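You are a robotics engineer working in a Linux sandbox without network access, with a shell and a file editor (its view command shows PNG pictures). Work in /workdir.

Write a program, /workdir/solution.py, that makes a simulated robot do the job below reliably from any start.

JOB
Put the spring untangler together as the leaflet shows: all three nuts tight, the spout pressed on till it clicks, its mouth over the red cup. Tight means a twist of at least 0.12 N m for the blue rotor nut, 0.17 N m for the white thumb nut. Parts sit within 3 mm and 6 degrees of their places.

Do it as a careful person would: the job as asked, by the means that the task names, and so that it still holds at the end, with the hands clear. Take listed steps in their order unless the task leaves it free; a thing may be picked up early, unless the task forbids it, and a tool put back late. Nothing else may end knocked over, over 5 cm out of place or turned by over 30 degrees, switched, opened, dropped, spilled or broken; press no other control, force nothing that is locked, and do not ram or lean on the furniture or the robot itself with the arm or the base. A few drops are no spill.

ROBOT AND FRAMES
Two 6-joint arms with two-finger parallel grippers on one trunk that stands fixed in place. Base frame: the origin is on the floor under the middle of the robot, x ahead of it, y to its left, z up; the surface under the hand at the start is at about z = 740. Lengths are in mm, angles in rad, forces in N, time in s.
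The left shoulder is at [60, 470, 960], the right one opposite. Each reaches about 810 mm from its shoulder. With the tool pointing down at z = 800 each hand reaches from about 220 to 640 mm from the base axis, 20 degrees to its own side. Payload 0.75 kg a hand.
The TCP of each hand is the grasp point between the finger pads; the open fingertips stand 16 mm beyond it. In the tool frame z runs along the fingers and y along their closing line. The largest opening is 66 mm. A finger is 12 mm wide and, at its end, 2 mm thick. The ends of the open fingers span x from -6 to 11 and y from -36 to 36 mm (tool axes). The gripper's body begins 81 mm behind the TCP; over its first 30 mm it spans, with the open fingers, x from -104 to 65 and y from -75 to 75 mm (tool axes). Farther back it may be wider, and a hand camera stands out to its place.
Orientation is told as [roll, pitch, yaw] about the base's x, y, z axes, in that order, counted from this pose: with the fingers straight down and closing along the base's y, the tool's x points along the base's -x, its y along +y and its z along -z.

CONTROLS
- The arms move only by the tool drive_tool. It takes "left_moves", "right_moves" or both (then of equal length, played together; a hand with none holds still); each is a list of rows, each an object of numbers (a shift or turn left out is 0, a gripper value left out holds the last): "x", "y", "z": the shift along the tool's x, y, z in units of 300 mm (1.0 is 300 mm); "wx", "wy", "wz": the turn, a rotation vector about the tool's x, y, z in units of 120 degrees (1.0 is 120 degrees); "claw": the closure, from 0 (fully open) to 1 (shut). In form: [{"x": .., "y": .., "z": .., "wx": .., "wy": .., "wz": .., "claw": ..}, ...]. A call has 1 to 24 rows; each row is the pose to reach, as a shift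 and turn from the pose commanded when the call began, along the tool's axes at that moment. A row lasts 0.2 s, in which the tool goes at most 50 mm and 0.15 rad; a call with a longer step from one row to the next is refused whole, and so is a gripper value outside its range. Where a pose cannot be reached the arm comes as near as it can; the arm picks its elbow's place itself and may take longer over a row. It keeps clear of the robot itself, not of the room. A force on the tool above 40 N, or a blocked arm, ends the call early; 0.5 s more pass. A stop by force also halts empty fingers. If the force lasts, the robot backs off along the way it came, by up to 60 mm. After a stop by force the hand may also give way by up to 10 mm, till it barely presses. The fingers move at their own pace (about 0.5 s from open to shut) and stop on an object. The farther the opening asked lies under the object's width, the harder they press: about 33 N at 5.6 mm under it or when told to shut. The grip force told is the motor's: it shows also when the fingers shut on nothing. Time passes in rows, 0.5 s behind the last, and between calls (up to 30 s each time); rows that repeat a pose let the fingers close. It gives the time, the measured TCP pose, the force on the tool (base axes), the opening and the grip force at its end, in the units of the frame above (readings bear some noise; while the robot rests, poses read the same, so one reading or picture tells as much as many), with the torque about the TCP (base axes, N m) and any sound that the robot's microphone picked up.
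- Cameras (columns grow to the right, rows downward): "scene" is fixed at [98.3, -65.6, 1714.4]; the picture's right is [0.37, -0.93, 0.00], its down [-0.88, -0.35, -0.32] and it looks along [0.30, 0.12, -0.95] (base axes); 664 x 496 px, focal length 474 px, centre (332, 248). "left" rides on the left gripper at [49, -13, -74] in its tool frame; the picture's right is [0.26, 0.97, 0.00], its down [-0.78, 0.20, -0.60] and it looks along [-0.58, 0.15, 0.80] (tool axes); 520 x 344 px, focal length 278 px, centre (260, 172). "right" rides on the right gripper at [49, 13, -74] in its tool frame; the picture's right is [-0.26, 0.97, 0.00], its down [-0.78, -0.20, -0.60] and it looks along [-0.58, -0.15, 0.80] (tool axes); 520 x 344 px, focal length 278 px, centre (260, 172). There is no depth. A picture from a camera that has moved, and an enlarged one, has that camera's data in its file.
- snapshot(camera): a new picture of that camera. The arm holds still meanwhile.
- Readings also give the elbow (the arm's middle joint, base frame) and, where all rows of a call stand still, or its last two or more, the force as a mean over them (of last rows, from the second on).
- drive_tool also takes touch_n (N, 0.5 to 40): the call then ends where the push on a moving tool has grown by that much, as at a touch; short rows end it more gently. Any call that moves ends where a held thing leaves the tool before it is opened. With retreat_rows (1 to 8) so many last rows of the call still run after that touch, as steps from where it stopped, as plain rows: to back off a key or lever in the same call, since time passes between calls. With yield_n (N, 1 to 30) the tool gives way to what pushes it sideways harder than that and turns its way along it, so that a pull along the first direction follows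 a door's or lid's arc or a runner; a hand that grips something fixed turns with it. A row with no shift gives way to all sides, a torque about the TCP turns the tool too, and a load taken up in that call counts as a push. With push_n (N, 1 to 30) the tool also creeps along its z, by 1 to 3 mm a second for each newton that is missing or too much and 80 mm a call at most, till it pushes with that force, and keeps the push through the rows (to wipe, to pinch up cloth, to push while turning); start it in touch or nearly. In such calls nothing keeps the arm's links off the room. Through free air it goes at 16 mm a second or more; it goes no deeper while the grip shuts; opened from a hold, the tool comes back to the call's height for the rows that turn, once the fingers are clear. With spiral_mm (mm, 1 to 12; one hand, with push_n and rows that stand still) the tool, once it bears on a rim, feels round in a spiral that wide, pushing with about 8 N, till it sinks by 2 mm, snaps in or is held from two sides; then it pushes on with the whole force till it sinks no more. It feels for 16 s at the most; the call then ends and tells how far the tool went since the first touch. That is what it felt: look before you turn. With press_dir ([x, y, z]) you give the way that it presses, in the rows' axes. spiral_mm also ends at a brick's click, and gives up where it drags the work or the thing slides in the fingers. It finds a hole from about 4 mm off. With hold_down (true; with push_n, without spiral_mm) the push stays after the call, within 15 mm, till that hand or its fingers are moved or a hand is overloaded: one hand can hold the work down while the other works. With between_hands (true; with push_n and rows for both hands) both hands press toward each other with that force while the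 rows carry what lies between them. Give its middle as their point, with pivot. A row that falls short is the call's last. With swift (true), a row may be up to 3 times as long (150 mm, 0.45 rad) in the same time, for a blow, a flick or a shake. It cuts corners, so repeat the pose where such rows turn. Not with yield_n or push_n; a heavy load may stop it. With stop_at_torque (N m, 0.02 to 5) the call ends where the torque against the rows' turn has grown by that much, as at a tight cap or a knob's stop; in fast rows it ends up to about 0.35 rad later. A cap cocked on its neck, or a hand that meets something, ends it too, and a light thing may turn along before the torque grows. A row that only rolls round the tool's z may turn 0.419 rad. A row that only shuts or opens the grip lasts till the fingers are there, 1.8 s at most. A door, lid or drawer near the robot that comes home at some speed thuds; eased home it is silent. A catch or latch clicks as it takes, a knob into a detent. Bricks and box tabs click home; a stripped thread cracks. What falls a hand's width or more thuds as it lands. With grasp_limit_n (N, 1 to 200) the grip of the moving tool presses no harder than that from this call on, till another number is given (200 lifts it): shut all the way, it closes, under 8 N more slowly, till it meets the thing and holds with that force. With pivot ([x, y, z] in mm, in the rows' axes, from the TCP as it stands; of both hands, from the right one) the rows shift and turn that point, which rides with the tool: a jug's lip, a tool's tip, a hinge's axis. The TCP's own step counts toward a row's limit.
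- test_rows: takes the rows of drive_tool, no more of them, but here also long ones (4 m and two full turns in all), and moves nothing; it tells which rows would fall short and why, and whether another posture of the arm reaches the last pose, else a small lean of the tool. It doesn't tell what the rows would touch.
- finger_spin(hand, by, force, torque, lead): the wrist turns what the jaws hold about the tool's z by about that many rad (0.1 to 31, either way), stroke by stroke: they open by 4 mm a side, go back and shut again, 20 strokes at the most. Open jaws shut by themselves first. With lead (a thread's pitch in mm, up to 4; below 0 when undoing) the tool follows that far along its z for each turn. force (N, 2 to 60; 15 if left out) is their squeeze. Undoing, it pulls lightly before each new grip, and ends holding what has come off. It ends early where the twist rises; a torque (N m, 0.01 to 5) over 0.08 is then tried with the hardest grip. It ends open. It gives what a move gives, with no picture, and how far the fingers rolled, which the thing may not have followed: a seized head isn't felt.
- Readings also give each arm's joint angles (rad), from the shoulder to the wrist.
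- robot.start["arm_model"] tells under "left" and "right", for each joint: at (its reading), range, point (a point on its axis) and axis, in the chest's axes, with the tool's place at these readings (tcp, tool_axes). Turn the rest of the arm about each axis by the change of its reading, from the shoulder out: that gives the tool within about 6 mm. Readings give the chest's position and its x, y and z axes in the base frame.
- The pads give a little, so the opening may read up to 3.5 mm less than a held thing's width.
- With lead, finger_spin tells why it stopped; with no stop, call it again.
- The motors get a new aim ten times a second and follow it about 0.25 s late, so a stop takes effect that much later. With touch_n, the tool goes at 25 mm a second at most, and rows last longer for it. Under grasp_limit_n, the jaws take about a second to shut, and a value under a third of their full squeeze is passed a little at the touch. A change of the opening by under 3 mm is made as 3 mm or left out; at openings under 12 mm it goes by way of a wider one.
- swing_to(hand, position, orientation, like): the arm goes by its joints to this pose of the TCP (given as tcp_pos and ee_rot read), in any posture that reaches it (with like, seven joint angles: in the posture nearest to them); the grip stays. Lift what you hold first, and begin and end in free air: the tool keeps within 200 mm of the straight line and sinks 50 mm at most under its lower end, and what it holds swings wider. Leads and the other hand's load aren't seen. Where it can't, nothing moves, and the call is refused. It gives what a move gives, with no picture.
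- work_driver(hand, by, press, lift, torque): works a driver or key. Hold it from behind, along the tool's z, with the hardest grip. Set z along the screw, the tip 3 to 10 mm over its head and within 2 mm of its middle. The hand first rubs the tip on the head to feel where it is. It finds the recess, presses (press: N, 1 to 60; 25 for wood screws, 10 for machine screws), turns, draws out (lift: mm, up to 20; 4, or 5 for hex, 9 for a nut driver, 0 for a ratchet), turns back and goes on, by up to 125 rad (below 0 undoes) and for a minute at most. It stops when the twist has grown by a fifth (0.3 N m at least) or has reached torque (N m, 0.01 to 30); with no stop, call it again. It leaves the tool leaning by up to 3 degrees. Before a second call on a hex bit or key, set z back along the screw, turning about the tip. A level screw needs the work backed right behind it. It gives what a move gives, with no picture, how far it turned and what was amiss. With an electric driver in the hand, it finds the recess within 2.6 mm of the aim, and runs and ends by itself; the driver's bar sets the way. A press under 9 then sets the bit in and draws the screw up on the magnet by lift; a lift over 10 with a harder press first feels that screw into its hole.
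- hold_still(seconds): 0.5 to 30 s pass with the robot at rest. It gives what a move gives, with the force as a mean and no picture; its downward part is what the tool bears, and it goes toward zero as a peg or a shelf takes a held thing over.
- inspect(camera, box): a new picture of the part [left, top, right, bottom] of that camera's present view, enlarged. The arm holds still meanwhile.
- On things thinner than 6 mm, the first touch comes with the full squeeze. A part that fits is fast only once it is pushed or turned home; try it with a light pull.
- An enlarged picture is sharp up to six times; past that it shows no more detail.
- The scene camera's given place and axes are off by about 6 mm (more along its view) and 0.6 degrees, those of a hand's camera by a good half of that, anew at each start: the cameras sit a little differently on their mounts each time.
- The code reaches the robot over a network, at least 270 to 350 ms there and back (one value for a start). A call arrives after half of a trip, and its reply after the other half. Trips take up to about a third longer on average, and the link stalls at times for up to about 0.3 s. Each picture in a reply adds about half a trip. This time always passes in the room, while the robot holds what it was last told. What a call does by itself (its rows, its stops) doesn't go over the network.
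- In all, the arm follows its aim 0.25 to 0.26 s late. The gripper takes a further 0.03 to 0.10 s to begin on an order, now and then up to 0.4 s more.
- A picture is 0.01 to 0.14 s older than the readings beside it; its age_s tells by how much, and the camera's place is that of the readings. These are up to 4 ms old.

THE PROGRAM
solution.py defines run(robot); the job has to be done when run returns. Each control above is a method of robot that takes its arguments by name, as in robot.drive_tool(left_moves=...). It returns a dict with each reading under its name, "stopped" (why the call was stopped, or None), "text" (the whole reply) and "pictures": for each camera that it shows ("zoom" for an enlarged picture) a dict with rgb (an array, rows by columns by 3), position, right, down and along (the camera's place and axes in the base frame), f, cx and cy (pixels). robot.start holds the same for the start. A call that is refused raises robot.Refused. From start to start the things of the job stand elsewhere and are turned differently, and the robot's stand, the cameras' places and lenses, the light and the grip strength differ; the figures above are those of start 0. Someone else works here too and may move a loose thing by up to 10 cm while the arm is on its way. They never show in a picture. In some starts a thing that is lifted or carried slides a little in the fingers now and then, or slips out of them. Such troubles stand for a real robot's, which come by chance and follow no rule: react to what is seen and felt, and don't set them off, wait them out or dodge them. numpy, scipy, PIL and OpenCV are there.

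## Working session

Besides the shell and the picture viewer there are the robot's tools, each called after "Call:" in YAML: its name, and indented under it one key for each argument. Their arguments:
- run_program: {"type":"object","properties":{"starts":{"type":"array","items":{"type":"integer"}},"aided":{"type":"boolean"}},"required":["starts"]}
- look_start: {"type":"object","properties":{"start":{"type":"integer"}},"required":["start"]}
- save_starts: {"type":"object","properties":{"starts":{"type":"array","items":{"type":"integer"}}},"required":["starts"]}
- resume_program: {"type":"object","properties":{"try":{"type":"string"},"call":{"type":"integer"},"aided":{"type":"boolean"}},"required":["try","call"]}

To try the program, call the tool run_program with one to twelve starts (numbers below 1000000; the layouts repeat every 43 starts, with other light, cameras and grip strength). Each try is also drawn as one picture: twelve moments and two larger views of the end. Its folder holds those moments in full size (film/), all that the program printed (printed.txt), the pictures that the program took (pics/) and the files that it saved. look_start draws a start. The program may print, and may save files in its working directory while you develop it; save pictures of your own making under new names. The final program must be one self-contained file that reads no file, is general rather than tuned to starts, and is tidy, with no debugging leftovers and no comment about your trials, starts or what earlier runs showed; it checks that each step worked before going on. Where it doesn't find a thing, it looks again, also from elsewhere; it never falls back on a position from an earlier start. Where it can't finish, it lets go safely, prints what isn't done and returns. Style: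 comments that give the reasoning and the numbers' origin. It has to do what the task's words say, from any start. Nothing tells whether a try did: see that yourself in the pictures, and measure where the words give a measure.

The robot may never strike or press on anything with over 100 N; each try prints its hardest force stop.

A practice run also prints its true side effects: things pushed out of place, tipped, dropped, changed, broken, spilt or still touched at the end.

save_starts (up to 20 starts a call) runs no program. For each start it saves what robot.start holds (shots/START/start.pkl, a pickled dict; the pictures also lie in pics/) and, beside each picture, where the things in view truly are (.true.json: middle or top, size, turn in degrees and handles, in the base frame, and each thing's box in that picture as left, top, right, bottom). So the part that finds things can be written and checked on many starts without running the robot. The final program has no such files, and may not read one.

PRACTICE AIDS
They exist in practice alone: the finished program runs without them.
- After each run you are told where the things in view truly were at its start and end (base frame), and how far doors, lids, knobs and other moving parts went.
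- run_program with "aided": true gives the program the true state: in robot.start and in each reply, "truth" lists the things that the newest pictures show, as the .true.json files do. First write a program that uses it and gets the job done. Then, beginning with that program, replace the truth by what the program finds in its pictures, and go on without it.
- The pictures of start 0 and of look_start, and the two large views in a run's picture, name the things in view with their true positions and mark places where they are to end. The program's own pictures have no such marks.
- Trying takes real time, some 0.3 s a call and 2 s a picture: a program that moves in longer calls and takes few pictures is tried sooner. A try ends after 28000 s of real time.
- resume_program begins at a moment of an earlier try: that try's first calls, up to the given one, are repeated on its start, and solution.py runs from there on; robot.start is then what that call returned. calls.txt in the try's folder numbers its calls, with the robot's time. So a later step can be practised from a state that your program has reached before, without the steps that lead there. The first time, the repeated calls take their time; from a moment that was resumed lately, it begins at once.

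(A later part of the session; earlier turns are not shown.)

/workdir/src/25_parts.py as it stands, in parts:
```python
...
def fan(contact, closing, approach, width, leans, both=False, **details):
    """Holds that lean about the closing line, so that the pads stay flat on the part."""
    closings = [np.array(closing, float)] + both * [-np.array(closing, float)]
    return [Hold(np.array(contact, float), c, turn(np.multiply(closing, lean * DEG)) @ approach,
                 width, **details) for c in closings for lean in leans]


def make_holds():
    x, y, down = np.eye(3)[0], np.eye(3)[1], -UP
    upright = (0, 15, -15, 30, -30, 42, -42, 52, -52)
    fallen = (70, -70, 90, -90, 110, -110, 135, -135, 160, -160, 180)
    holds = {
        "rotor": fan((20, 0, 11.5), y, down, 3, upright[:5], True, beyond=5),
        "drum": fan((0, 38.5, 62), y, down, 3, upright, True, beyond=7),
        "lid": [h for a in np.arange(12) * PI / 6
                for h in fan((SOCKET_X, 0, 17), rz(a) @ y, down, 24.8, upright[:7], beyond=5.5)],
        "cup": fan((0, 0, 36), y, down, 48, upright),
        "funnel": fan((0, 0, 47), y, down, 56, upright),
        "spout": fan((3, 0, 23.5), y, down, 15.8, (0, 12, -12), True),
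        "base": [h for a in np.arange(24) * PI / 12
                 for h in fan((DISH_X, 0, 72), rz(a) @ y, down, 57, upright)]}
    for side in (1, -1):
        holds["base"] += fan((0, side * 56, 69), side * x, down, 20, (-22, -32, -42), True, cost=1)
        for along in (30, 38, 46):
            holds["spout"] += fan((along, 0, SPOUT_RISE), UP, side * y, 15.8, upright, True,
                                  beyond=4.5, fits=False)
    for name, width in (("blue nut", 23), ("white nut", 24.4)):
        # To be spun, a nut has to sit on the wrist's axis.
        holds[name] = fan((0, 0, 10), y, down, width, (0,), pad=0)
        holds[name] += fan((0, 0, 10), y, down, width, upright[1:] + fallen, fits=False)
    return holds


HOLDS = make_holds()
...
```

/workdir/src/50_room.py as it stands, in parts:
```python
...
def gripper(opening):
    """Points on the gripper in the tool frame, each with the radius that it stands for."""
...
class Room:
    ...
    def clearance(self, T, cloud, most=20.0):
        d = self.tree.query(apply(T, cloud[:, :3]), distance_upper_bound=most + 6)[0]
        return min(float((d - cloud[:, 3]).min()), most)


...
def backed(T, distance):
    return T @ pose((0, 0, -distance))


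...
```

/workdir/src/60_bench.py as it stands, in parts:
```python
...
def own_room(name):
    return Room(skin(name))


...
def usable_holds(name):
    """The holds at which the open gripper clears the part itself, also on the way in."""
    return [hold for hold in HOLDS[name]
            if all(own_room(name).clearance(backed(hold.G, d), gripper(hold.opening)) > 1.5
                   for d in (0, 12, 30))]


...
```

```bash
cd /workdir && cat src/70_job.py dev/debug.py dev/exp1.py dev/lib.py dev/sh.py build.sh
```

```text
# ------------------------------------------------------------------------------------- the job

# Farthest from a shoulder, along the table, that the upright tool works over the rods' tips.
UPRIGHT_REACH = 552.0
# Twist in N m, by the motors, that each nut is tightened to: well over what the task asks.
TWIST = {"blue nut": 0.2, "white nut": 0.27}


class Job(Bench):
    # Calibration.

    def viewpoints(self, arm, count):
        """Postures, as unlike as can be, from which the base shows between the fingers."""
        rng, target = np.random.default_rng(0), apply(self.base.T, (34, 0, 70))
        mount, room, found = camera_mount(arm.hand), self.room(), []
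        ray = mount[:3, :3] @ unit((0, -0.22, 1))
        while len(found) < 120:
            eye = rng.uniform((240, -330, 1030), (560, 330, 1160))
            R, sight = rz(rng.uniform(-PI, PI)) @ DOWN, unit(target - eye)
            axis = np.cross(R @ ray, sight)
            R = turn(unit(axis) * np.arccos(R @ ray @ sight)) @ R
            T = pose(eye - R @ mount[:3, 3], R)
            cost, q = strain(arm, T)
            if cost < 6 and T[2, 3] > 970 and room.clearance(T, gripper(WIDEST), 45) > 40:
                found.append(q)
        found = np.array(found)
        scaled = found / found.std(0)
        chosen = [0]
        while len(chosen) < count:
            chosen.append(np.linalg.norm(scaled[:, None] - scaled[chosen], axis=2).min(1).argmax())
        return [arm.tool(q) for q in sorted(found[chosen], key=lambda q: q[5])]

    def calibrate(self, scene_views):
        """Each hand camera looks at the base from eight sides, and at its own fingers."""
        base_views, finger_views, wide = list(scene_views), [], []
        for arm in self.arms.values():
            for k, T in enumerate(self.viewpoints(arm, 8)):
                self.travel(arm, T)
                arm.open_to((WIDEST, 48)[k % 2])
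                picture = self.rig.snapshot(arm.hand)
                wide.append(picture)
                blinds, picture.blinds = picture.blinds, []
                tool = arm.tool(picture.q)
                found = fit([picture], [(fingers_shape(picture.opening), np.eye(4))], tool,
                            seen_from(picture.pose, tool, 4, 0.3) + spread(0.01, 0.01))
                picture.blinds = blinds
                if found.edges > 0.85:
                    finger_views.append((picture, inv(picture.pose) @ found.T, found.information))
                cov = seen_from(tool, self.base.T, 7, 2.5) + spread(3, 0.5)
                found = fit([picture], alone("base"), self.base.T, cov)
                picture.cache.clear()
                picture = self.rig.close_up(arm.hand, apply(found.T, skin("base")[::50]), 10)
                if found.edges > 0.5 and picture:
                    found = fit([picture], alone("base"), found.T,
                                np.linalg.inv(0.1 * found.information + np.linalg.inv(cov)))
                    picture.cache.clear()
                    if found.edges > 0.55:
                        base_views.append((picture, inv(picture.pose) @ found.T, found.information))
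            if sum(view[0].camera == arm.hand for view in base_views) < 5:
                raise Trouble(f"the {arm.hand} camera doesn't make out the base")
        self.base.T, misses = self.rig.calibrate(base_views, finger_views, self.base.T)
        log(f"calibrated on {len(base_views)} + {len(finger_views)} views, misses "
            f"{np.median(misses):.1f} to {misses.max():.1f}")
        for picture in wide:
            self.rig.place(picture)
        return wide

    # Moving parts about on the table.

    def fitter(self, part, B):
        """The arm that is nearest to the part's place when the base stands at B."""
        at = apply(B, part.place[:3, 3])
        return min(self.arms.values(), key=lambda arm: norm((at - SHOULDER[arm.hand])[:2]))

    def spot(self, part, arm, G, takers):
        """A free place on the table for a part that `arm` has at G, within a taker's reach."""
        room, hold = self.room([part]), Hold(np.zeros(3), UP, UP, part.hold.width)
        hold.G = G
        taken = np.vstack([room.tree.data, self.reserved])
        free = self.clutter.depth(self.clutter.levels > 0)[::3, ::3].ravel()
        xy = self.clutter.xy[::3, ::3].reshape(-1, 2)
        tall = taken[:, 2] > TABLE + 60
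        size = max(np.ptp(skin(part.name)[:, :2], axis=0)) / 2
        space = np.minimum(cKDTree(taken[:, :2]).query(xy)[0], free + 15) - size
        space = np.minimum(space, cKDTree(taken[tall, :2]).query(xy)[0] - size - 15)
        far = np.min([np.linalg.norm(xy - SHOULDER[a.hand][:2], axis=1) for a in takers], axis=0)
        stretch = np.linalg.norm(xy - SHOULDER[arm.hand][:2], axis=1)
        cost = ((30 / space.clip(1)) ** 2 + ((far - 520).clip(0) / 35) ** 2
                + ((stretch - 520).clip(0) / 70) ** 2 + ((260 - xy[:, 0]).clip(0) / 20) ** 2
                + np.linalg.norm(xy - part.T[:2, 3], axis=1) / 500)
        nearest = min(RESTS[part.name], key=lambda rest: abs(rest[2, 2] - part.T[2, 2])
                      + (part.name == "spout") * abs(rest[2, 1] - part.T[2, 1]))
        same = nearest if part.name == "spout" else laid(part.name, levelled(part.name, part.T))
        for rest in [same] if part.name == "spout" else [RESTS[part.name][0], same]:
            turns, tried = [inv(rest) @ S @ rest for S in ROUND], []
            for k in np.argsort(cost):
                if len(tried) == 14 or space[k] < 12:
                    break
                if any(norm(xy[k] - at) < 28 for at in tried):
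                    continue
                tried.append(xy[k])
                T = flat(*xy[k]) @ rest
                for grip in self.grips(part, T, room, [hold], turns, 30, [arm]):
                    T = T @ grip.G @ inv(G)
                    holds = [h for h in usable_holds(part.name)
                             if h.fits != (part.name == "spout") or rest is not RESTS[part.name][0]]
                    if self.grips(part, T, room, holds, arms=takers):
                        return T
        return None

    def shift(self, part, takers):
        """Moves a loose part to a free spot where one of the takers can get at it."""
        for grip in self.grips(part, part.T, self.room([part]))[:8]:
            part.hold = grip.hold
            if self.spot(part, grip.arm, grip.G, takers) is not None:
                break
        else:
            raise Trouble(f"there is no way to move the {part.name}")
        log(f"moving the {part.name} with the {grip.arm.hand} hand")
        was = part.T
        self.pick_up(part, grip)
        T = self.spot(part, grip.arm, inv(grip.arm.holding[1]), takers)
        self.set_down(grip.arm, was if T is None else T)

    # Drawing the base into reach.

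    def overreach(self, B):
        """How far the places that need an upright tool lie beyond the nearer arm's reach."""
        places = apply(B, [(0, ROD_Y, 0), (0, -ROD_Y, 0), (SPIGOT_X, 0, 0), (0, 0, 0)])[:, :2]
        far = np.min([np.linalg.norm(places - at[:2], axis=1) for at in SHOULDER.values()], axis=0)
        return far.max() - UPRIGHT_REACH

    def plan_drag(self):
        """The grip, the base's new pose, and the loose parts that would be in its way."""
        B = self.base.T

        def distance(points, shift):
            local = apply(inv(pose(shift) @ B), points)[:, :2]
            return np.linalg.norm(local - local.clip(PLATE.min(0), PLATE.max(0)), axis=1).min()

        def in_way(points, shift, passing, final):
            now = distance(points, np.zeros(3)) - 1.5
            return (distance(points, shift) < min(final, now) or any(
                distance(points, t * shift) < min(passing, now) for t in (0.15, 0.35, 0.55, 0.8)))
        fixed = self.room([self.base, *self.loose()]).tree.data
        fixed = fixed[np.linalg.norm(fixed[:, :2] - B[:2, 3], axis=1) < 400][::3]
        loose = [(p, apply(p.T, skin(p.name)[::7])) for p in self.loose()]
        plans = []
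        for shift in np.mgrid[-260:61:12, -220:221:12, 0:1].reshape(3, -1).T.astype(float):
            over = self.overreach(pose(shift) @ B)
            if -45 < over < -8 and not in_way(fixed, shift, 14, 14):
                blockers = [p for p, points in loose if in_way(points, shift, 12, 20)]
                plans.append((len(blockers) + norm(shift) / 90 + over / 40, shift, blockers))
        grips = self.grips(self.base, B, self.room([self.base]), lift=0)
        best = (np.inf,)
        for cost, shift, blockers in sorted(plans, key=lambda plan: plan[0])[:60]:
            room = self.room([self.base, *blockers])
            for grip in grips:
                if cost + 0.4 * grip.cost >= best[0]:
                    break
                tools = [pose(t * shift) @ B @ grip.G for t in (0.3, 0.7, 1.15)]
                tools.append(backed(tools[-1], HOVER))
                worst = max(grip.cost, *(strain(grip.arm, T)[0] for T in tools))
                if cost + 0.4 * worst < best[0] and all(
                        room.clearance(T, gripper(grip.hold.opening)) > 6 for T in tools):
                    best = cost + 0.4 * worst, grip, pose(shift) @ B, blockers
        if len(best) == 1:
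            raise Trouble("there is no way to draw the base into reach")
        return best[1:]

    def drag(self, grip, goal):
        """The base weighs more than a hand may lift, but it slides with 10 to 20 N."""
        arm = grip.arm
        self.reach_for(self.base, grip)
        self.close(arm, self.base, grip.hold)
        H = inv(arm.tool()) @ self.base.T
        shift = (goal[:3, 3] - self.base.T[:3, 3]) * (1, 1, 0)
        end, way = pose(shift) @ arm.tool(), unit(shift)
        for lead in (6, 12, 18, 24):                  # the soft arm trails its aim under the load
            reply = arm.slide(pose(lead * way) @ end, speed=6.0)
            if reply["stopped"] or (end[:3, 3] - arm.tool()[:3, 3]) @ way < 4:
                break
        arm.relax()
        moved = arm.tool() @ H
        self.base.T = flat(*moved[:2, 3], yaw_of(moved), self.base.T[2, 3])
        arm.open_to(grip.hold.opening)
        self.back_off(arm)
        self.check_base(arm, 4.0)

    def check_base(self, arm, shift):
        if not (self.look_at_base(arm, shift) and self.look_at_base(arm, 0.7)):
            raise Lost("the base isn't where it was")

    def draw_base_near(self):
        while self.overreach(self.base.T) > 0:
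            grip, goal, blockers = self.plan_drag()
            log(f"drawing the base by {(goal - self.base.T)[:2, 3].round()} mm with the "
                f"{grip.arm.hand} hand, past {[p.name for p in blockers]}")
            plate = np.mgrid[-66:135:8, -70:71:8, 0:100:99].reshape(3, -1).T
            self.reserved = np.vstack([apply(blend(self.base.T, goal, t), plate)
                                       for t in np.linspace(0, 1, 6)])
            for part in blockers:
                taker = self.fitter(part, goal)
                self.shift(part, [self.other(taker) if part.name == "spout" else taker])
            self.reserved = np.zeros((0, 3))
            self.drag(grip, goal)

    # Fitting a part.

    def placings(self, part):
        holds = [hold for hold in usable_holds(part.name) if hold.fits]
        return self.grips(part, self.base.T @ part.place, self.room([part]), holds, part.turns,
                          part.entry + 12)

    def fetch(self, part):
        """Gets the part into a hand that can fit it; returns that arm."""
        for _ in range(4):
            placings = {(grip.arm, grip.hold): grip.cost for grip in self.placings(part)}
            if not placings:
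                raise Trouble(f"no hand can get to the place of the {part.name}")
            grips = [grip for grip in self.grips(part, part.T, self.room([part]),
                                                 list({hold for _, hold in placings}))
                     if (grip.arm, grip.hold) in placings]
            if grips:
                grip = min(grips, key=lambda grip: grip.cost + placings[grip.arm, grip.hold])
                self.pick_up(part, grip)
                return grip.arm
            self.shift(part, list({arm for arm, _ in placings}))
        raise Trouble(f"the {part.name} doesn't get to a hand that can fit it")

    def put_on(self, part, arm):
        """Brings the held part over its place and lowers it; returns how far it stays short."""
        T = self.carried(arm, self.base.T @ part.place, self.room(), part.turns, part.entry + 12)
        place = inv(self.base.T) @ T

        def tool(height):
            return raised(self.base.T @ place, height) @ inv(arm.holding[1])
        over = part.entry + 16 if part.name != "drum" else 45
        self.travel(arm, tool(over))
        self.measure_held(arm)
        if not self.look_at_base(arm, 1.0):
            log("  the base doesn't show well")
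        self.slide(arm, tool(part.entry + 5), speed=6.0)
        ok = arm.home_in(tool(part.entry + 3), arm.holding[1][:3, 3], across=0.5, height=1.5)
        log("  homed", ok)
        return self.lower(arm, tool(0))


# ============================================================ development only
import pickle, time, os, sys, traceback
np.set_printoptions(suppress=True, linewidth=200, precision=2)
NAMES = {'untangler base': 'base', 'orange rotor': 'rotor', 'clear drum': 'drum', 'black drum lid': 'lid', 'red catch cup': 'cup',
         'yellow funnel': 'funnel', 'blue rotor nut': 'blue nut', 'white thumb nut': 'white nut', 'grey outlet spout': 'spout', 'peg board': 'board'}
DBG = dict(n=0, truth=[], fits=0, t=0, trace=open('trace.txt', 'w'), t0=time.time(), rec=[])
def tr(*a): print('[%d]' % DBG['n'], *a, file=DBG['trace'], flush=True)
def log(*a): print('[%d t%.0f r%.0f]' % (DBG['n'], DBG['t'], time.time() - DBG['t0']), *a, flush=True); tr('#', *a)
_call = Rig.call
def call(self, name, **k):
    r = _call(self, name, **k); DBG['n'] += 1; DBG['t'] = r.get('t', DBG['t'])
    if r.get('truth'): DBG['truth'] = r['truth']
    for h, a in self.arms.items():
        if h + '_moves' in k or k.get('hand') == h:
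            T = a.tool(); tr(name[:5], h[0], len(k.get(h + '_moves', [])), T[:3, 3].round(1), 'F', a.force, 'M', a.torque, 'o', a.opening, r.get(h + '_finger_force'),
                             'lag', ((a.aim - a.q) * 1000).round(), {x: y for x, y in k.items() if 'moves' not in x} or '', r['stopped'] or '')
    head = r['text'].split('\nt:')[0] if not r['text'].startswith('t:') else ''
    extra = [l for l in r['text'].split('\n') if not l.startswith(('t:', 'left', 'right', 'chest', 'truth', 'taken')) and 'times;' not in l and l.strip()]
    if extra and name not in ('snapshot', 'inspect'): tr('   TEXT', ' | '.join(extra)[:600])
    return r
Rig.call = call
_fit = fit
def fit(pictures, body, prior, cov, others=(), **k):
    t0 = time.time(); f = _fit(pictures, body, prior, cov, others, **k); p = pictures[0]
    name = next((n for n, s in SHAPES.items() if s is body[0][0]), 'fingers')
    if DBG.get('quiet'): return f
    g = gap(prior, f.T); DBG['fits'] += 1
    tr('   fit', name, p.camera, 'f%d' % p.f, 'e%.2f p%.2f n%d' % (f.edges, f.paint, f.count), g[:3], g[3:] / DEG, f.T[:3, 3], '%.1fs' % (time.time() - t0))
    im = p.rgb.copy()
    for u in Sight(p, body, f.T, others).uv.round().astype(int): im[u[1], u[0]] = (255, 0, 255)
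    os.makedirs('fits', exist_ok=True); cv2.imwrite('fits/%04d_%s.jpg' % (DBG['n'], name.replace(' ', '')), im[..., ::-1], [1, 92])
    if DBG.get('keep') and name not in ('fingers',):
        import copy; q = copy.copy(p); q.cache = {}; nm = {id(s): n for n, s in SHAPES.items()}
        q = dict(q.__dict__); q['blinds'] = [(nm.get(id(s), p.opening), A) for s, A in p.blinds]
        DBG['rec'].append((DBG['n'], name, q, [(nm[id(s)], A) for s, A in body], f.T, prior, cov, [(nm[id(s)], A) for s, A in others]))
    return f
def true_pose(t):
    name = NAMES[t['name']]; R = rz(t['yaw'] * DEG)
    if name == 'base': return pose(np.array([*t['centre'][:2], 740]) - R @ [34, 0, 0], R)
    return pose((*t['centre'][:2], t['foot_top_z'][0]), R)
def show_truth(job, *names):
    ts = [t for t in DBG['truth'] if t['name'] in NAMES]; b = [t for t in ts if NAMES[t['name']] == 'base']
    for t in ts:
        if NAMES[t['name']] in names and b: log('   TRUE', NAMES[t['name']], apply(inv(true_pose(b[0])), t['centre']).round(1), 'tilt', t['tilt'], 'z', np.array(t['foot_top_z']) - 740, 'yaw', t['yaw'] - b[0]['yaw'])
def stub_survey(job):
    for arm in job.arms.values(): arm.follow(np.linspace(arm.q, arm.joints(PARKED[arm.hand]), 8)[1:])
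    p = job.rig.snapshot('scene'); truth = [t for t in DBG['truth'] if t['name'] in NAMES]; job.clutter.carve(p)
    job.base.T = true_pose([t for t in truth if NAMES[t['name']] == 'base'][0]); B0 = job.base.T
    z = job.rig.close_up('scene', apply(B0, skin('base')[::50]), 20)
    f = fit([z], alone('base'), B0, seen_from(z.told, B0, 6, .6) + spread(1, 1)); job.clutter.explain(apply(B0, skin('base')))
    wide = job.calibrate([(z, inv(z.pose) @ f.T, f.information)]); job.rig.place(p); job.clutter = Clutter()
    for w in [p] + wide: job.clutter.carve(w); w.cache.clear()
    E = job.base.T @ inv(B0)
    for t in truth:
        if NAMES[t['name']] in ('base', 'spout'): continue
        part = next(q for q in job.parts + [job.board] if q.name == NAMES[t['name']] and q.T is None); part.T = levelled(part.name, E @ true_pose(t))
    for q, T in job.things(): job.clutter.explain(apply(T, skin(q.name)))
def draw_map(job, name):
    im = np.zeros((620, 1120, 3), np.uint8); P = job.room().tree.data[1:]; P = P[np.argsort(P[:, 2])]
    u, v = (520 - P[:, 1]).astype(int).clip(0, 1117), (760 - P[:, 0]).astype(int).clip(0, 617)
    c = cv2.applyColorMap(((P[:, 2] - 740).clip(0, 255)).astype(np.uint8)[:, None], cv2.COLORMAP_TURBO)[:, 0]
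    for a, b in product((0, 1, 2), repeat=2): im[v + a, u + b] = c
    cv2.imwrite(name, im)
def finish():
    if DBG['rec']: pickle.dump(DBG['rec'], open('fits.pkl', 'wb'))
def run(robot):
    job = Job(robot); DBG['keep'] = True
    try:
        stub_survey(job); draw_map(job, 'map.png')
        job.draw_base_near()
        for part in job.parts[:7] + job.parts[8:]:
            log('==', part.name); arm = job.fetch(part)
            log('  held', gap(inv(part.hold.G), arm.holding[1]))
            left = job.put_on(part, arm); log('  short by', left)
            if 'nut' in part.name:
                for k in range(5):
                    r = job.rig.call('finger_spin', hand=arm.hand, by=25, force=15, torque=TWIST[part.name], lead=1.0)
                    log('  spin', r['stopped'], r['text'][:420].replace('\n', ' | ')); arm.forget_aim()
                    job.rig.snapshot(arm.hand); show_truth(job, part.name)
                    if 'twist' in r['text'] or r['stopped']: break
            job.let_go(arm); part.fitted = True; job.back_off(arm)
            job.look_at_base(arm, 1.0); show_truth(job, part.name)
            f = job.sight(arm, part, job.base.T @ part.place, spinless(part, spread(2, 1))); log('  sits', gap(job.base.T @ part.place, f.T), f.edges)
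    except Exception: traceback.print_exc(file=sys.stdout)
    finish()
import glob, pickle, time, sys
for f in sorted(glob.glob('/workdir/src/*.py')): exec(compile(open(f).read(),f,'exec'))
np.set_printoptions(suppress=True,linewidth=200,precision=2)
def drawfit(pic,body,T,others=(),im=None,col=(255,0,255),k=1):
    s=Sight(pic,body,T,others)
    if im is None: im=cv2.resize(pic.rgb,None,fx=k,fy=k,interpolation=cv2.INTER_CUBIC)
    for u in s.uv:
        x,y=((u+.5)*k-.5).round().astype(int); im[y:y+k,x:x+k]=col
    return im
def sheet(ims,name='/workdir/pics/a.png',c=3):
    h=max(i.shape[0] for i in ims); w=max(i.shape[1] for i in ims); M=np.zeros((h*((len(ims)+c-1)//c),w*c,3),np.uint8)
    for j,i in enumerate(ims): M[(j//c)*h:(j//c)*h+i.shape[0],(j%c)*w:(j%c)*w+i.shape[1]]=i
    cv2.imwrite(name,M[...,::-1])
def truebase(t):
    R=rz(t['yaw']*DEG); return pose(np.array([*t['centre'][:2],740])-R@[34,0,0],R)
def logged(builder):
    calls=[]; orig={n:getattr(Shape,n) for n in ('circle','line','cone')}
    def mk(n):
        def f(self,*a,**k): calls.append((n,a,k)); return orig[n](self,*a,**k)
        return f
    for n in orig: setattr(Shape,n,mk(n))
    try: s=builder()
    finally:
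        for n in orig: setattr(Shape,n,orig[n])
    return s,calls
def prim_params(calls):
    out=[]
    for i,(n,a,k) in enumerate(calls):
        if n=='circle': out+=[(i,'z'),(i,'r'),(i,'x')]
        elif n=='line': out+=[(i,'z'),(i,'n')]
        elif k.get('outline',True): out+=[(i,'r'),(i,'x'),(i,'y')]
    return out
def rebuild(s0,calls,params,th):
    """same point counts as s0, displaced"""
    import copy
    s=copy.copy(s0); P=[]; limbs=[]; d={p:t for p,t in zip(params,th)}
    for i,(n,a,k) in enumerate(calls):
        g=lambda c: d.get((i,c),0.)
        t=Shape(); getattr(t,n)(*a,**k)
        if n=='circle':
            c=np.array(a[:3],float); P.append(c+(t.points-c)*(1+g('r')/a[3])+[g('x'),0,g('z')])
        elif n=='line':
            nn=np.cross(t.tangents[0],UP); P.append(t.points+g('z')*UP+g('n')*nn)
        elif t.limbs:
            x,y,z0,z1,r0,r1=t.limbs[0]; limbs.append((x+g('x'),y+g('y'),z0,z1,r0+g('r'),r1+g('r')))
    s.points=np.vstack(P); s.limbs=limbs
    return s
def plot(series,w=300,h=240,title=''):
    im=np.full((h,w,3),255,np.uint8); X=np.concatenate([s[0] for s in series]); Y=np.concatenate([s[1] for s in series])
    f=lambda x,y:(int(10+(x-X.min())/(np.ptp(X)+1e-9)*(w-20)),int(h-10-(y-Y.min())/(np.ptp(Y)+1e-9)*(h-30)))
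    cv2.line(im,f(X.min(),0),f(X.max(),0),(200,200,200)); cv2.line(im,f(0,Y.min()),f(0,Y.max()),(200,200,200))
    for s,c in zip(series,[(255,0,0),(0,160,0),(0,0,255),(0,170,170),(200,0,200),(0,0,0)]*3):
        for x,y in zip(*s): cv2.circle(im,f(x,y),2,c,-1)
    cv2.putText(im,'%s x%.0f..%.0f y%.1f..%.1f'%(title,X.min(),X.max(),Y.min(),Y.max()),(3,12),0,.4,(0,0,0)); return im
import sys,glob,cv2,numpy as np
# usage: sh.py run cols scale pattern... 
run=sorted(glob.glob('/workdir/runs/%s*'%sys.argv[1]))[-1]; c=int(sys.argv[2]); k=float(sys.argv[3]); fs=[]
for p in sys.argv[4:]: fs+=sorted(glob.glob(run+'/'+p))
ims=[cv2.resize(cv2.imread(f),None,fx=k,fy=k,interpolation=cv2.INTER_AREA) for f in fs]
h=max(i.shape[0] for i in ims); w=max(i.shape[1] for i in ims); M=np.zeros((h*((len(ims)+c-1)//c),w*c,3),np.uint8)
for j,(i,f) in enumerate(zip(ims,fs)):
    cv2.putText(i,f.split('/')[-1][:-4],(3,12),0,.45,(0,255,255)); M[(j//c)*h:(j//c)*h+i.shape[0],(j%c)*w:(j%c)*w+i.shape[1]]=i
cv2.imwrite('/workdir/pics/a.png',M); print(len(fs),M.shape)
#!/bin/bash
# build.sh [exp file]  -> solution.py (with debug hooks when an experiment is given)
cd /workdir; cat src/*.py > solution.py
if [ -n "$1" ]; then cat dev/debug.py "$@" >> solution.py; fi
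python3 -m py_compile solution.py && wc -l solution.py
```

```bash
cd /workdir && ls runs runs/012_start4 runs/012_start4/fits && cat runs/012_start4/printed.txt && tail -75 runs/012_start4/trace.txt | cut -c1-220
```

```text
runs:
002_start1
003_start1
004_start1
005_start1
006_start1
007_start1
008_start1
009_start1
010_start1
010_start4
010_start8
011_start1
011_start4
012_start4

runs/012_start4:
calls.txt
film
film.png
fits
fits.pkl
map.png
pics
printed.txt
solution.py
trace.txt

runs/012_start4/fits:
0004_base.jpg
0008_base.jpg
0008_fingers.jpg
0009_base.jpg
0012_base.jpg
0012_fingers.jpg
0013_base.jpg
0016_base.jpg
0016_fingers.jpg
0017_base.jpg
0020_base.jpg
0020_fingers.jpg
0021_base.jpg
0024_base.jpg
0024_fingers.jpg
0025_base.jpg
0028_base.jpg
0028_fingers.jpg
0029_base.jpg
0032_base.jpg
0032_fingers.jpg
0033_base.jpg
0036_base.jpg
0036_fingers.jpg
0037_base.jpg
0042_base.jpg
0042_fingers.jpg
0043_base.jpg
0046_base.jpg
0046_fingers.jpg
0047_base.jpg
0050_base.jpg
0050_fingers.jpg
0051_base.jpg
0054_base.jpg
0054_fingers.jpg
0055_base.jpg
0059_base.jpg
0059_fingers.jpg
0060_base.jpg
0063_base.jpg
0063_fingers.jpg
0064_base.jpg
0067_base.jpg
0067_fingers.jpg
0068_base.jpg
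0072_base.jpg
0072_fingers.jpg
0073_base.jpg
0080_rotor.jpg
0085_rotor.jpg
0090_rotor.jpg
0093_rotor.jpg
0100_rotor.jpg
0105_base.jpg
0108_base.jpg
0121_base.jpg
0122_base.jpg
0127_rotor.jpg
0131_rotor.jpg
0140_rotor.jpg
[73 t137 r91] calibrated on 17 + 16 views, misses 1.0 to 2.3
[73 t137 r94] drawing the base by [ -8. 104.] mm with the left hand, past ['rotor']
[73 t137 r94] moving the rotor with the left hand
[122 t237 r162] == rotor
Traceback (most recent call last):
  File "solution.py", line 1941, in run
    log('==', part.name); arm = job.fetch(part)
                                ~~~~~~~~~^^^^^^
  File "solution.py", line 1847, in fetch
    self.pick_up(part, grip)
    ~~~~~~~~~~~~^^^^^^^^^^^^
  File "solution.py", line 1598, in pick_up
    self.measure_held(arm)
    ~~~~~~~~~~~~~~~~~^^^^^
  File "solution.py", line 1519, in measure_held
    raise Lost(f"the {part.name} isn't in the fingers")
<run_path>.Lost: the rotor isn't in the fingers
[70] drive r 9 [ 503.8 -177.3  993.8] F [10.1  4.2 -0.4] M [-0.06  0.1   0.1 ] o 65.9 0.1 lag [ -49.   48. -189.  -22.  280. -775.]  
[71] drive r 2 [ 504.2 -177.4  993.9] F [ 8.   2.1 -1.3] M [-0.01  0.12  0.18] o 48.1 0.2 lag [  2. -26.   1.   0.  -0.   5.]  
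[72]    fit fingers right f278 e0.86 p0.00 n79 [ 2.68  4.62 -5.03] [-0.1   0.08  0.08] [ 505.57 -184.45  994.67] 0.1s
[72]    fit base right f278 e0.71 p0.90 n685 [ -0.98 -16.97 -11.14] [-1.81 -2.14  2.02] [434.99  34.47 728.86] 0.1s
[73]    fit base right f601 e0.78 p0.91 n685 [-0.06 -0.07 -0.24] [0.02 0.03 0.42] [434.95  34.39 728.62] 0.1s
[73] # calibrated on 17 + 16 views, misses 1.0 to 2.3
[73] # drawing the base by [ -8. 104.] mm with the left hand, past ['rotor']
[73] # moving the rotor with the left hand
[74] drive l 2 [ 245.8  395.3 1101.4] F [ 0.7  0.6 -0.4] M [-0.08 -0.04 -0.03] o 48.1 0.0 lag [ 1. -5. -7.  0.  4.  5.]  
[75] drive r 24 [ 310.9 -319.3 1081.8] F [5.8 2.2 2. ] M [ 0.12 -0.12 -0.07] o 48.1 0.0 lag [  -8.  569. -175.  751. -667. 1869.]  
[76] drive r 8 [ 249.9 -398.1 1103.6] F [4.4 1.6 3.5] M [ 0.15 -0.16 -0.03] o 48.1 0.0 lag [  -4.  194.  -59.  269. -243.  677.]  
[77] drive l 15 [421.7 196.6 818.4] F [-6.   4.4  0.7] M [0.09 0.18 0.03] o 48.1 0.0 lag [ -309. -1073.   294.    44.   751. -1677.]  
[78] drive l 2 [422.4 195.4 818.6] F [-6.2  4.8  1.3] M [-0.12 -0.11  0.  ] o 65.9 0.0 lag [ 2. -8.  3.  1. -9.  3.]  
[80]    fit rotor left f785 e0.88 p1.00 n189 [ 0.25 -1.35 -0.55] [0.13 0.12 0.07] [417.72 173.84 739.42] 0.1s
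[81] drive l 2 [424.  194.1 818.6] F [-2.2  2.5  0.5] M [-0.08 -0.12  0.01] o 15.9 0.1 lag [  2. -10.   6.  -1.  -3.   4.]  
[82] drive l 5 [422.6 195.4 787.2] F [ 1.  -0.5  2.8] M [0.07 0.14 0.06] o 15.9 0.1 lag [  2. -69. -13.   1.  69.   0.]  
[83] drive l 1 [421.2 199.  781.8] F [-2.3  1.3  1.9] M [-0.08 -0.16  0.  ] o 15.9 0.1 lag [-0. -6. -6. 10.  1. -5.]  
[84] drive l 1 [421.3 197.5 785.4] F [ 2.  -2.1 -5.6] M [-0.03 -0.14 -0.03] o 15.9 0.1 lag [  2.   9.  -4. -11.  -4.  13.]  
[85]    fit rotor left f698 e0.85 p1.00 n178 [ 0.29 -0.33  0.08] [ 0.14  0.1  -0.  ] [418.11 174.09 739.5 ] 0.1s
[86] drive l 7 [421.1 197.9 765.7] F [-4.7  3.5  2.6] M [0.07 0.15 0.01] o 15.9 0.1 lag [  2. -75.  -4.  -1.  35.   1.]  
[87] drive l 1 [421.1 197.8 761.3] F [-5.   4.2  1.6] M [0.07 0.18 0.03] o 15.9 0.0 lag [  3. -10.  -5.  -4.  -1.   5.]  
[88] drive l 2 [421.8 197.9 761.2] F [-4.5  3.7  1.9] M [-0.03  0.05  0.07] o 1.9 32.4 lag [ 1. -3. -3.  5. -6. -4.] {'grasp_limit_n': 200} 
[89] drive l 8 [422.1 196.9 800.8] F [-0.1 -1.  -5. ] M [-0.09 -0.09  0.02] o 1.9 32.8 lag [   1.   76.   11.    1. -102.    1.]  
[90]    fit rotor left f519 e0.86 p1.00 n153 [-0.58  0.    0.1 ] [ 0.14 -0.22  0.19] [418.32 172.82 779.32] 0.1s
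[91] drive l 24 [482.6 237.  891.5] F [-6.9  4.9 -1.5] M [-0.08 -0.15  0.  ] o 1.9 32.8 lag [ 144.   25.  234.   -2. -296. 2176.]  
[92] drive l 24 [536.6 287.6 794.8] F [-0.1 -0.1  2.1] M [ 0.13  0.12 -0.03] o 1.9 33.7 lag [ 138. -235.   57.    0.  168. 2138.]  
[93]    fit rotor left f521 e0.82 p0.96 n153 [ 0.01 -0.05  0.01] [-0.05 -0.08  0.04] [556.75 300.15 772.4 ] 0.1s
[94] drive l 7 [535.2 287.9 768.2] F [ 1.  -0.2  2.6] M [ 0.05  0.18 -0.01] o 1.9 32.9 lag [  0. -51.  -8.   0.  49.  -2.]  
[95] drive l 5 [534.5 287.4 763.4] F [0.4 0.7 3. ] M [0.02 0.17 0.07] o 1.9 32.9 lag [  1. -12.  -2.   2.   7.  -2.]  
[96] drive l 4 [534.2 286.8 761.7] F [ 0.1 -0.2  2.3] M [0.03 0.18 0.01] o 1.9 33.2 lag [ 1. -6. -0. -1. -2.  1.]  
[97] drive l 2 [533.9 286.6 760.7] F [-2.3  0.9  3.2] M [ 0.1   0.05 -0.01] o 15.9 0.1 lag [ 0. -5.  0.  1. -3.  3.] {'grasp_limit_n': 200} 
[98] drive l 7 [532.3 287.1 777.8] F [ 1.   0.  -4.5] M [-0.1  -0.19 -0.01] o 15.9 0.1 lag [  1.  25.   7.  -1. -53.   4.]  
[99] drive l 5 [532.1 287.5 811.1] F [ 0.2 -0.1 -4.6] M [-0.07 -0.14 -0.02] o 15.9 0.1 lag [  1.  15.  19.   1. -91.   3.]  
[100]    fit rotor left f812 e0.85 p1.00 n182 [ 0.27 -0.59 -0.55] [-0.11  0.09 -0.18] [555.13 299.48 739.69] 0.1s
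[101] drive l 2 [533.3 287.3 813.3] F [ 5.7 -1.8 -4.1] M [0.   0.09 0.04] o 32.7 0.0 lag [  1. -33.  -7.   1.  -2.   3.]  
[102] drive l 14 [428.  126.6 873.3] F [ 6.2 -4.2 -4.2] M [-0.05 -0.14  0.01] o 32.7 0.1 lag [ -271.   222.  -297.  -381.   274. -1204.]  
[103] drive l 2 [426.7 126.  872.7] F [ 6.9 -4.9 -3.5] M [0.  0.1 0. ] o 65.9 0.0 lag [  2. -31.   5.  10.  -9.  -2.]  
[105]    fit base left f310 e0.80 p1.00 n588 [ 0.08 -0.25 -0.09] [-0.03 -0.03  0.05] [432.67  49.03 739.74] 0.1s
[106] drive l 2 [426.2 125.9 873.2] F [ 6.6 -4.9 -2.6] M [ 0.03  0.2  -0.02] o 32.7 0.0 lag [  1. -30.   3.  10.  -9.  -3.]  
[107] drive l 5 [425.6 114.9 839.7] F [-5.6  3.3  2.6] M [ 0.15  0.09 -0.08] o 32.7 0.0 lag [ -20. -104.    5.   -8.   65.    8.]  
[108]    fit base left f278 e0.75 p0.99 n378 [-0.13 -0.22 -0.05] [ 0.    0.03 -0.01] [432.66  48.76 739.7 ] 0.1s
[109] drive l 7 [426.6 106.1 821.1] F [-5.1  3.6  2.5] M [ 0.13  0.13 -0.16] o 32.7 0.1 lag [-12. -55.   9.   3.  27.  -4.]  
[110] drive l 1 [426.5 105.2 817.8] F [-3.1  2.6  2.8] M [ 0.12  0.09 -0.11] o 32.7 0.1 lag [ -1. -14.  -7.   7.  -2.  -4.]  
[111] drive l 1 [427.1 105.2 816.7] F [-6.5  5.5  2.3] M [-0.03 -0.17  0.03] o 32.7 0.1 lag [ 2. -8. -6. -5. -2.  2.]  
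[112] drive l 1 [427.  105.  817.9] F [ 5.5 -4.3 -3.9] M [ 0.04  0.05 -0.02] o 32.7 0.1 lag [-3. -7. -4.  9. -7. -4.]  
[113] drive l 1 [427.5 104.9 819.1] F [ 5.2 -4.4 -4.3] M [ 0.03  0.01 -0.03] o 32.7 0.1 lag [ -2. -36.  -4.   8.   2.  -2.]  
[114] drive l 2 [427.4 104.9 819.4] F [ 4.8 -5.8 -1.3] M [ 0.12  0.08 -0.03] o 19.7 33.3 lag [ -3. -35.  -4.   9.   2.  -3.] {'grasp_limit_n': 200} 
[115] drive l 21 [408.4 199.2 817.6] F [  4.9 -11.1  -2. ] M [-0.08 -0.11  0.  ] o 20.0 33.0 lag [ 159.  130. -319. -113.   64.  326.]  
[116] drive l 7 [409.  207.  818.2] F [  6.6 -11.7  -1.4] M [-0.01 -0.03 -0.1 ] o 20.0 33.1 lag [-28. -26. -12.  -4.  -1.  23.]  
[117] drive l 3 [409.1 207.3 818.4] F [-1.1  0.2  0.2] M [ 0.01 -0.12  0.11] o 19.7 32.6 lag [-41. -32.   1.  -3.   3.   4.]  
[118] drive l 2 [409.4 208.4 818.3] F [-2.5  1.6 -0.9] M [-0.03 -0.11  0.09] o 32.7 0.1 lag [  2. -16.  -3.  10.  -7. -10.]  
[119] drive l 7 [409.6 215.1 837.7] F [ 6.8 -3.  -3.7] M [-0.06 -0.16  0.07] o 32.7 0.0 lag [ 16.  35.  -4.  41. -55. -33.]  
[120] drive l 5 [408.8 228.  870.1] F [ 3.3 -2.7 -4. ] M [-0.03  0.16 -0.01] o 32.7 0.1 lag [ 26.  53.   6.  40. -92. -27.]  
[121]    fit base left f278 e0.77 p1.00 n468 [ -1.42 -10.26  -0.05] [ 0.02  0.02 -1.52] [411.35 140.68 739.65] 0.1s
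[122]    fit base left f317 e0.79 p1.00 n448 [-0.05  0.07  0.08] [0.   0.04 0.04] [411.33 140.72 739.73] 0.1s
[122] # == rotor
[123] drive l 2 [409.3 227.8 871.7] F [ 4.3 -2.6 -3.5] M [ 0.03  0.15 -0.03] o 32.7 0.0 lag [ -1. -26.  -6.  -2.  -2.   2.]  
[124] drive l 22 [542.2 291.2 820.3] F [ 0.4 -0.5  3.7] M [-0.04  0.17  0.03] o 32.7 0.0 lag [   97.  -459.   609.   459.  -311. -2234.]  
[125] drive l 2 [541.9 292.5 818.2] F [-2.3  0.7  2.7] M [-0.03  0.01  0.01] o 65.9 0.1 lag [ 0. -5. -1.  1. -3.  5.]  
[127]    fit rotor left f645 e0.88 p1.00 n229 [0.16 0.57 0.14] [-0.02 -0.19  0.09] [555.27 298.89 739.83] 0.1s
[128] drive l 2 [542.5 293.1 817.8] F [-1.6  1.   1.5] M [ 0.03  0.02 -0.03] o 15.7 0.2 lag [ 3. -8.  2. -1. -5.  8.]  
[129] drive l 5 [542.3 291.8 785.8] F [ 1.1 -0.1  2.3] M [ 0.07  0.15 -0.01] o 15.7 0.0 lag [  0. -61. -15.  -2.  67.   4.]  
[130] drive l 1 [540.6 289.7 782.7] F [ 0.7 -0.1  2.3] M [0.05 0.05 0.01] o 15.7 0.0 lag [  2. -10.  -1.  -7.  -2.  14.]  
[131]    fit rotor left f650 e0.84 p1.00 n143 [ 0.1   0.11 -0.66] [-0.05 -0.19 -0.06] [555.26 298.76 739.17] 0.1s
[132] drive l 6 [540.7 289.9 765.3] F [-1.9  0.4  3.2] M [0.02 0.16 0.01] o 15.7 0.1 lag [  1. -38.  -3.   9.  32.  -4.]  
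[133] drive l 1 [540.  290.8 760.3] F [0.2 0.5 1.6] M [0.01 0.12 0.08] o 15.7 0.1 lag [  2. -15.   1.   1.  -6.   6.]  
[134] drive l 1 [540.8 290.7 759.8] F [ 2.2 -0.9  6. ] M [-0.07  0.18  0.02] o 15.4 0.0 lag [ 2. -6. -0. -2.  0.  1.]  
[135] drive l 1 [540.6 290.8 760. ] F [ 3.7 -1.9 -4.5] M [-0.07 -0.11  0.01] o 15.7 0.0 lag [ 1. -6. -1.  1. -4.  7.]  
[136] drive l 1 [540.3 290.8 760.5] F [ 6.6 -2.5 -5.2] M [0.04 0.16 0.02] o 15.7 0.0 lag [  1. -37.   0.   2.  -8.  -3.]  
[137] drive l 1 [541.1 290.1 761. ] F [ 6.  -2.3 -4.9] M [ 0.02 -0.03 -0.05] o 15.7 0.1 lag [  1. -36.  -4.   2.   2.  -7.]  
[138] drive l 2 [541.  289.6 761.4] F [ 7.8 -4.3  1.1] M [ 0.07  0.08 -0.04] o 1.9 32.9 lag [  1. -36.  -3.  -1.  -0.   3.] {'grasp_limit_n': 200} 
[139] drive l 8 [540.4 289.8 798. ] F [ 1.2  0.2 -5.2] M [-0.06 -0.16  0.  ] o 1.9 32.7 lag [  0.  29.  11.  -0. -85.   5.]  
[140]    fit rotor left f522 e0.95 p0.00 n25 [ 0.27 -0.1  -0.33] [-0.33  0.88  0.05] [555.27 298.14 775.35] 0.0s
[140]    fit rotor left f522 e0.99 p0.00 n25 [-0.08 -0.13 -0.34] [-0.47  2.55  0.06] [555.56 298.34 775.34] 0.0s
[141] drive l 2 [541.3 289.6 800.1] F [ 3.6 -1.7 -4.6] M [-0.08 -0.01  0.03] o 29.7 0.0 lag [  0. -36.  -8.   0.   2.   4.]  
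```

```bash
cd /workdir && python3 dev/sh.py 012 3 0.8 fits/0090* fits/0127* fits/0131* fits/0140* pics/140* 
```

```text
4 (550, 1248, 3)
```

View /workdir/pics/a.png

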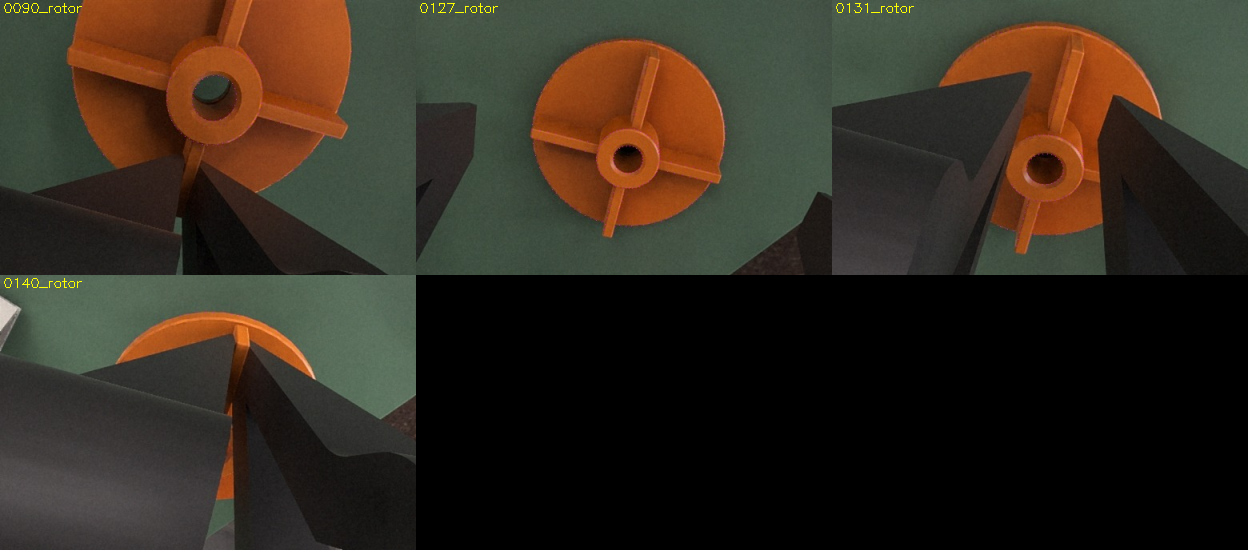

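```bash
cd /workdir && python3 - <<'E'
import re
p='src/25_parts.py'; s=open(p).read()
s=s.replace('"rotor": fan((20, 0, 11.5), y, down, 3, upright[:5], True, beyond=5),','"rotor": fan((20, 0, 11.5), y, down, 3, upright[:7], beyond=5),')
open(p,'w').write(s)
p='src/40_arm.py'; s=open(p).read()
open(p,'w').write(s)
p='dev/debug.py'; s=open(p).read()
s=s.replace("'lag', ((a.aim - a.q) * 1000).round(), ","")
open(p,'w').write(s)
E
cat > dev/t1.py <<'E'
exec(open('/workdir/dev/lib.py').read())
for name in HOLDS:
    print(name, len(usable_holds(name)), len(HOLDS[name]), [round(min(own_room(name).clearance(backed(h.G,d),gripper(h.opening)) for d in (0,12,30)),1) for h in HOLDS[name]][:20])
E
python3 dev/t1.py; ./build.sh dev/exp1.py
```

```text
rotor 2 7 [2.5, 1.5, 1.9, 1.3, 0.9, 0.7, 0.7]
drum 9 18 [6.2, 5.3, 5.9, 1.8, 1.6, 0.0, 0.1, -0.8, -1.0, 6.2, 5.9, 5.3, 1.5, 1.8, 0.4, -0.0, -0.8, -1.0]
lid 84 84 [3.5, 2.6, 2.4, 1.8, 1.8, 1.6, 1.6, 3.5, 2.5, 2.4, 1.8, 1.8, 1.8, 1.7, 3.5, 2.4, 2.5, 1.9, 1.8, 1.6]
cup 9 9 [6.6, 6.6, 6.6, 6.6, 6.6, 6.7, 6.7, 6.7, 6.7]
funnel 9 9 [5.1, 5.1, 5.1, 5.2, 5.2, 5.2, 5.2, 5.2, 5.2]
spout 66 114 [3.9, 4.0, 3.8, 3.9, 4.0, 3.7, 7.2, 7.0, 7.0, 7.0, 1.3, 2.6, -0.3, -1.1, -0.8, 7.2, 7.0, 7.0, 6.9, 1.2]
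base 150 228 [4.7, 4.5, 4.5, 4.5, -4.6, 4.7, -5.4, 4.8, -5.6, 4.6, 4.5, 3.6, 4.5, -5.2, 4.6, -5.2, 4.7, -5.5, 4.6, 4.5]
blue nut 20 20 [6.7, 6.7, 6.8, 6.8, 6.8, 6.8, 6.8, 6.8, 6.9, 7.0, 6.9, 7.0, 7.1, 6.9, 6.9, 6.8, 6.9, 6.8, 6.8, 6.7]
white nut 20 20 [6.6, 6.6, 6.7, 6.7, 6.7, 6.8, 6.7, 6.9, 6.8, 6.9, 6.9, 7.1, 7.0, 6.9, 6.9, 6.7, 6.8, 6.7, 6.7, 6.6]
1954 solution.py
```

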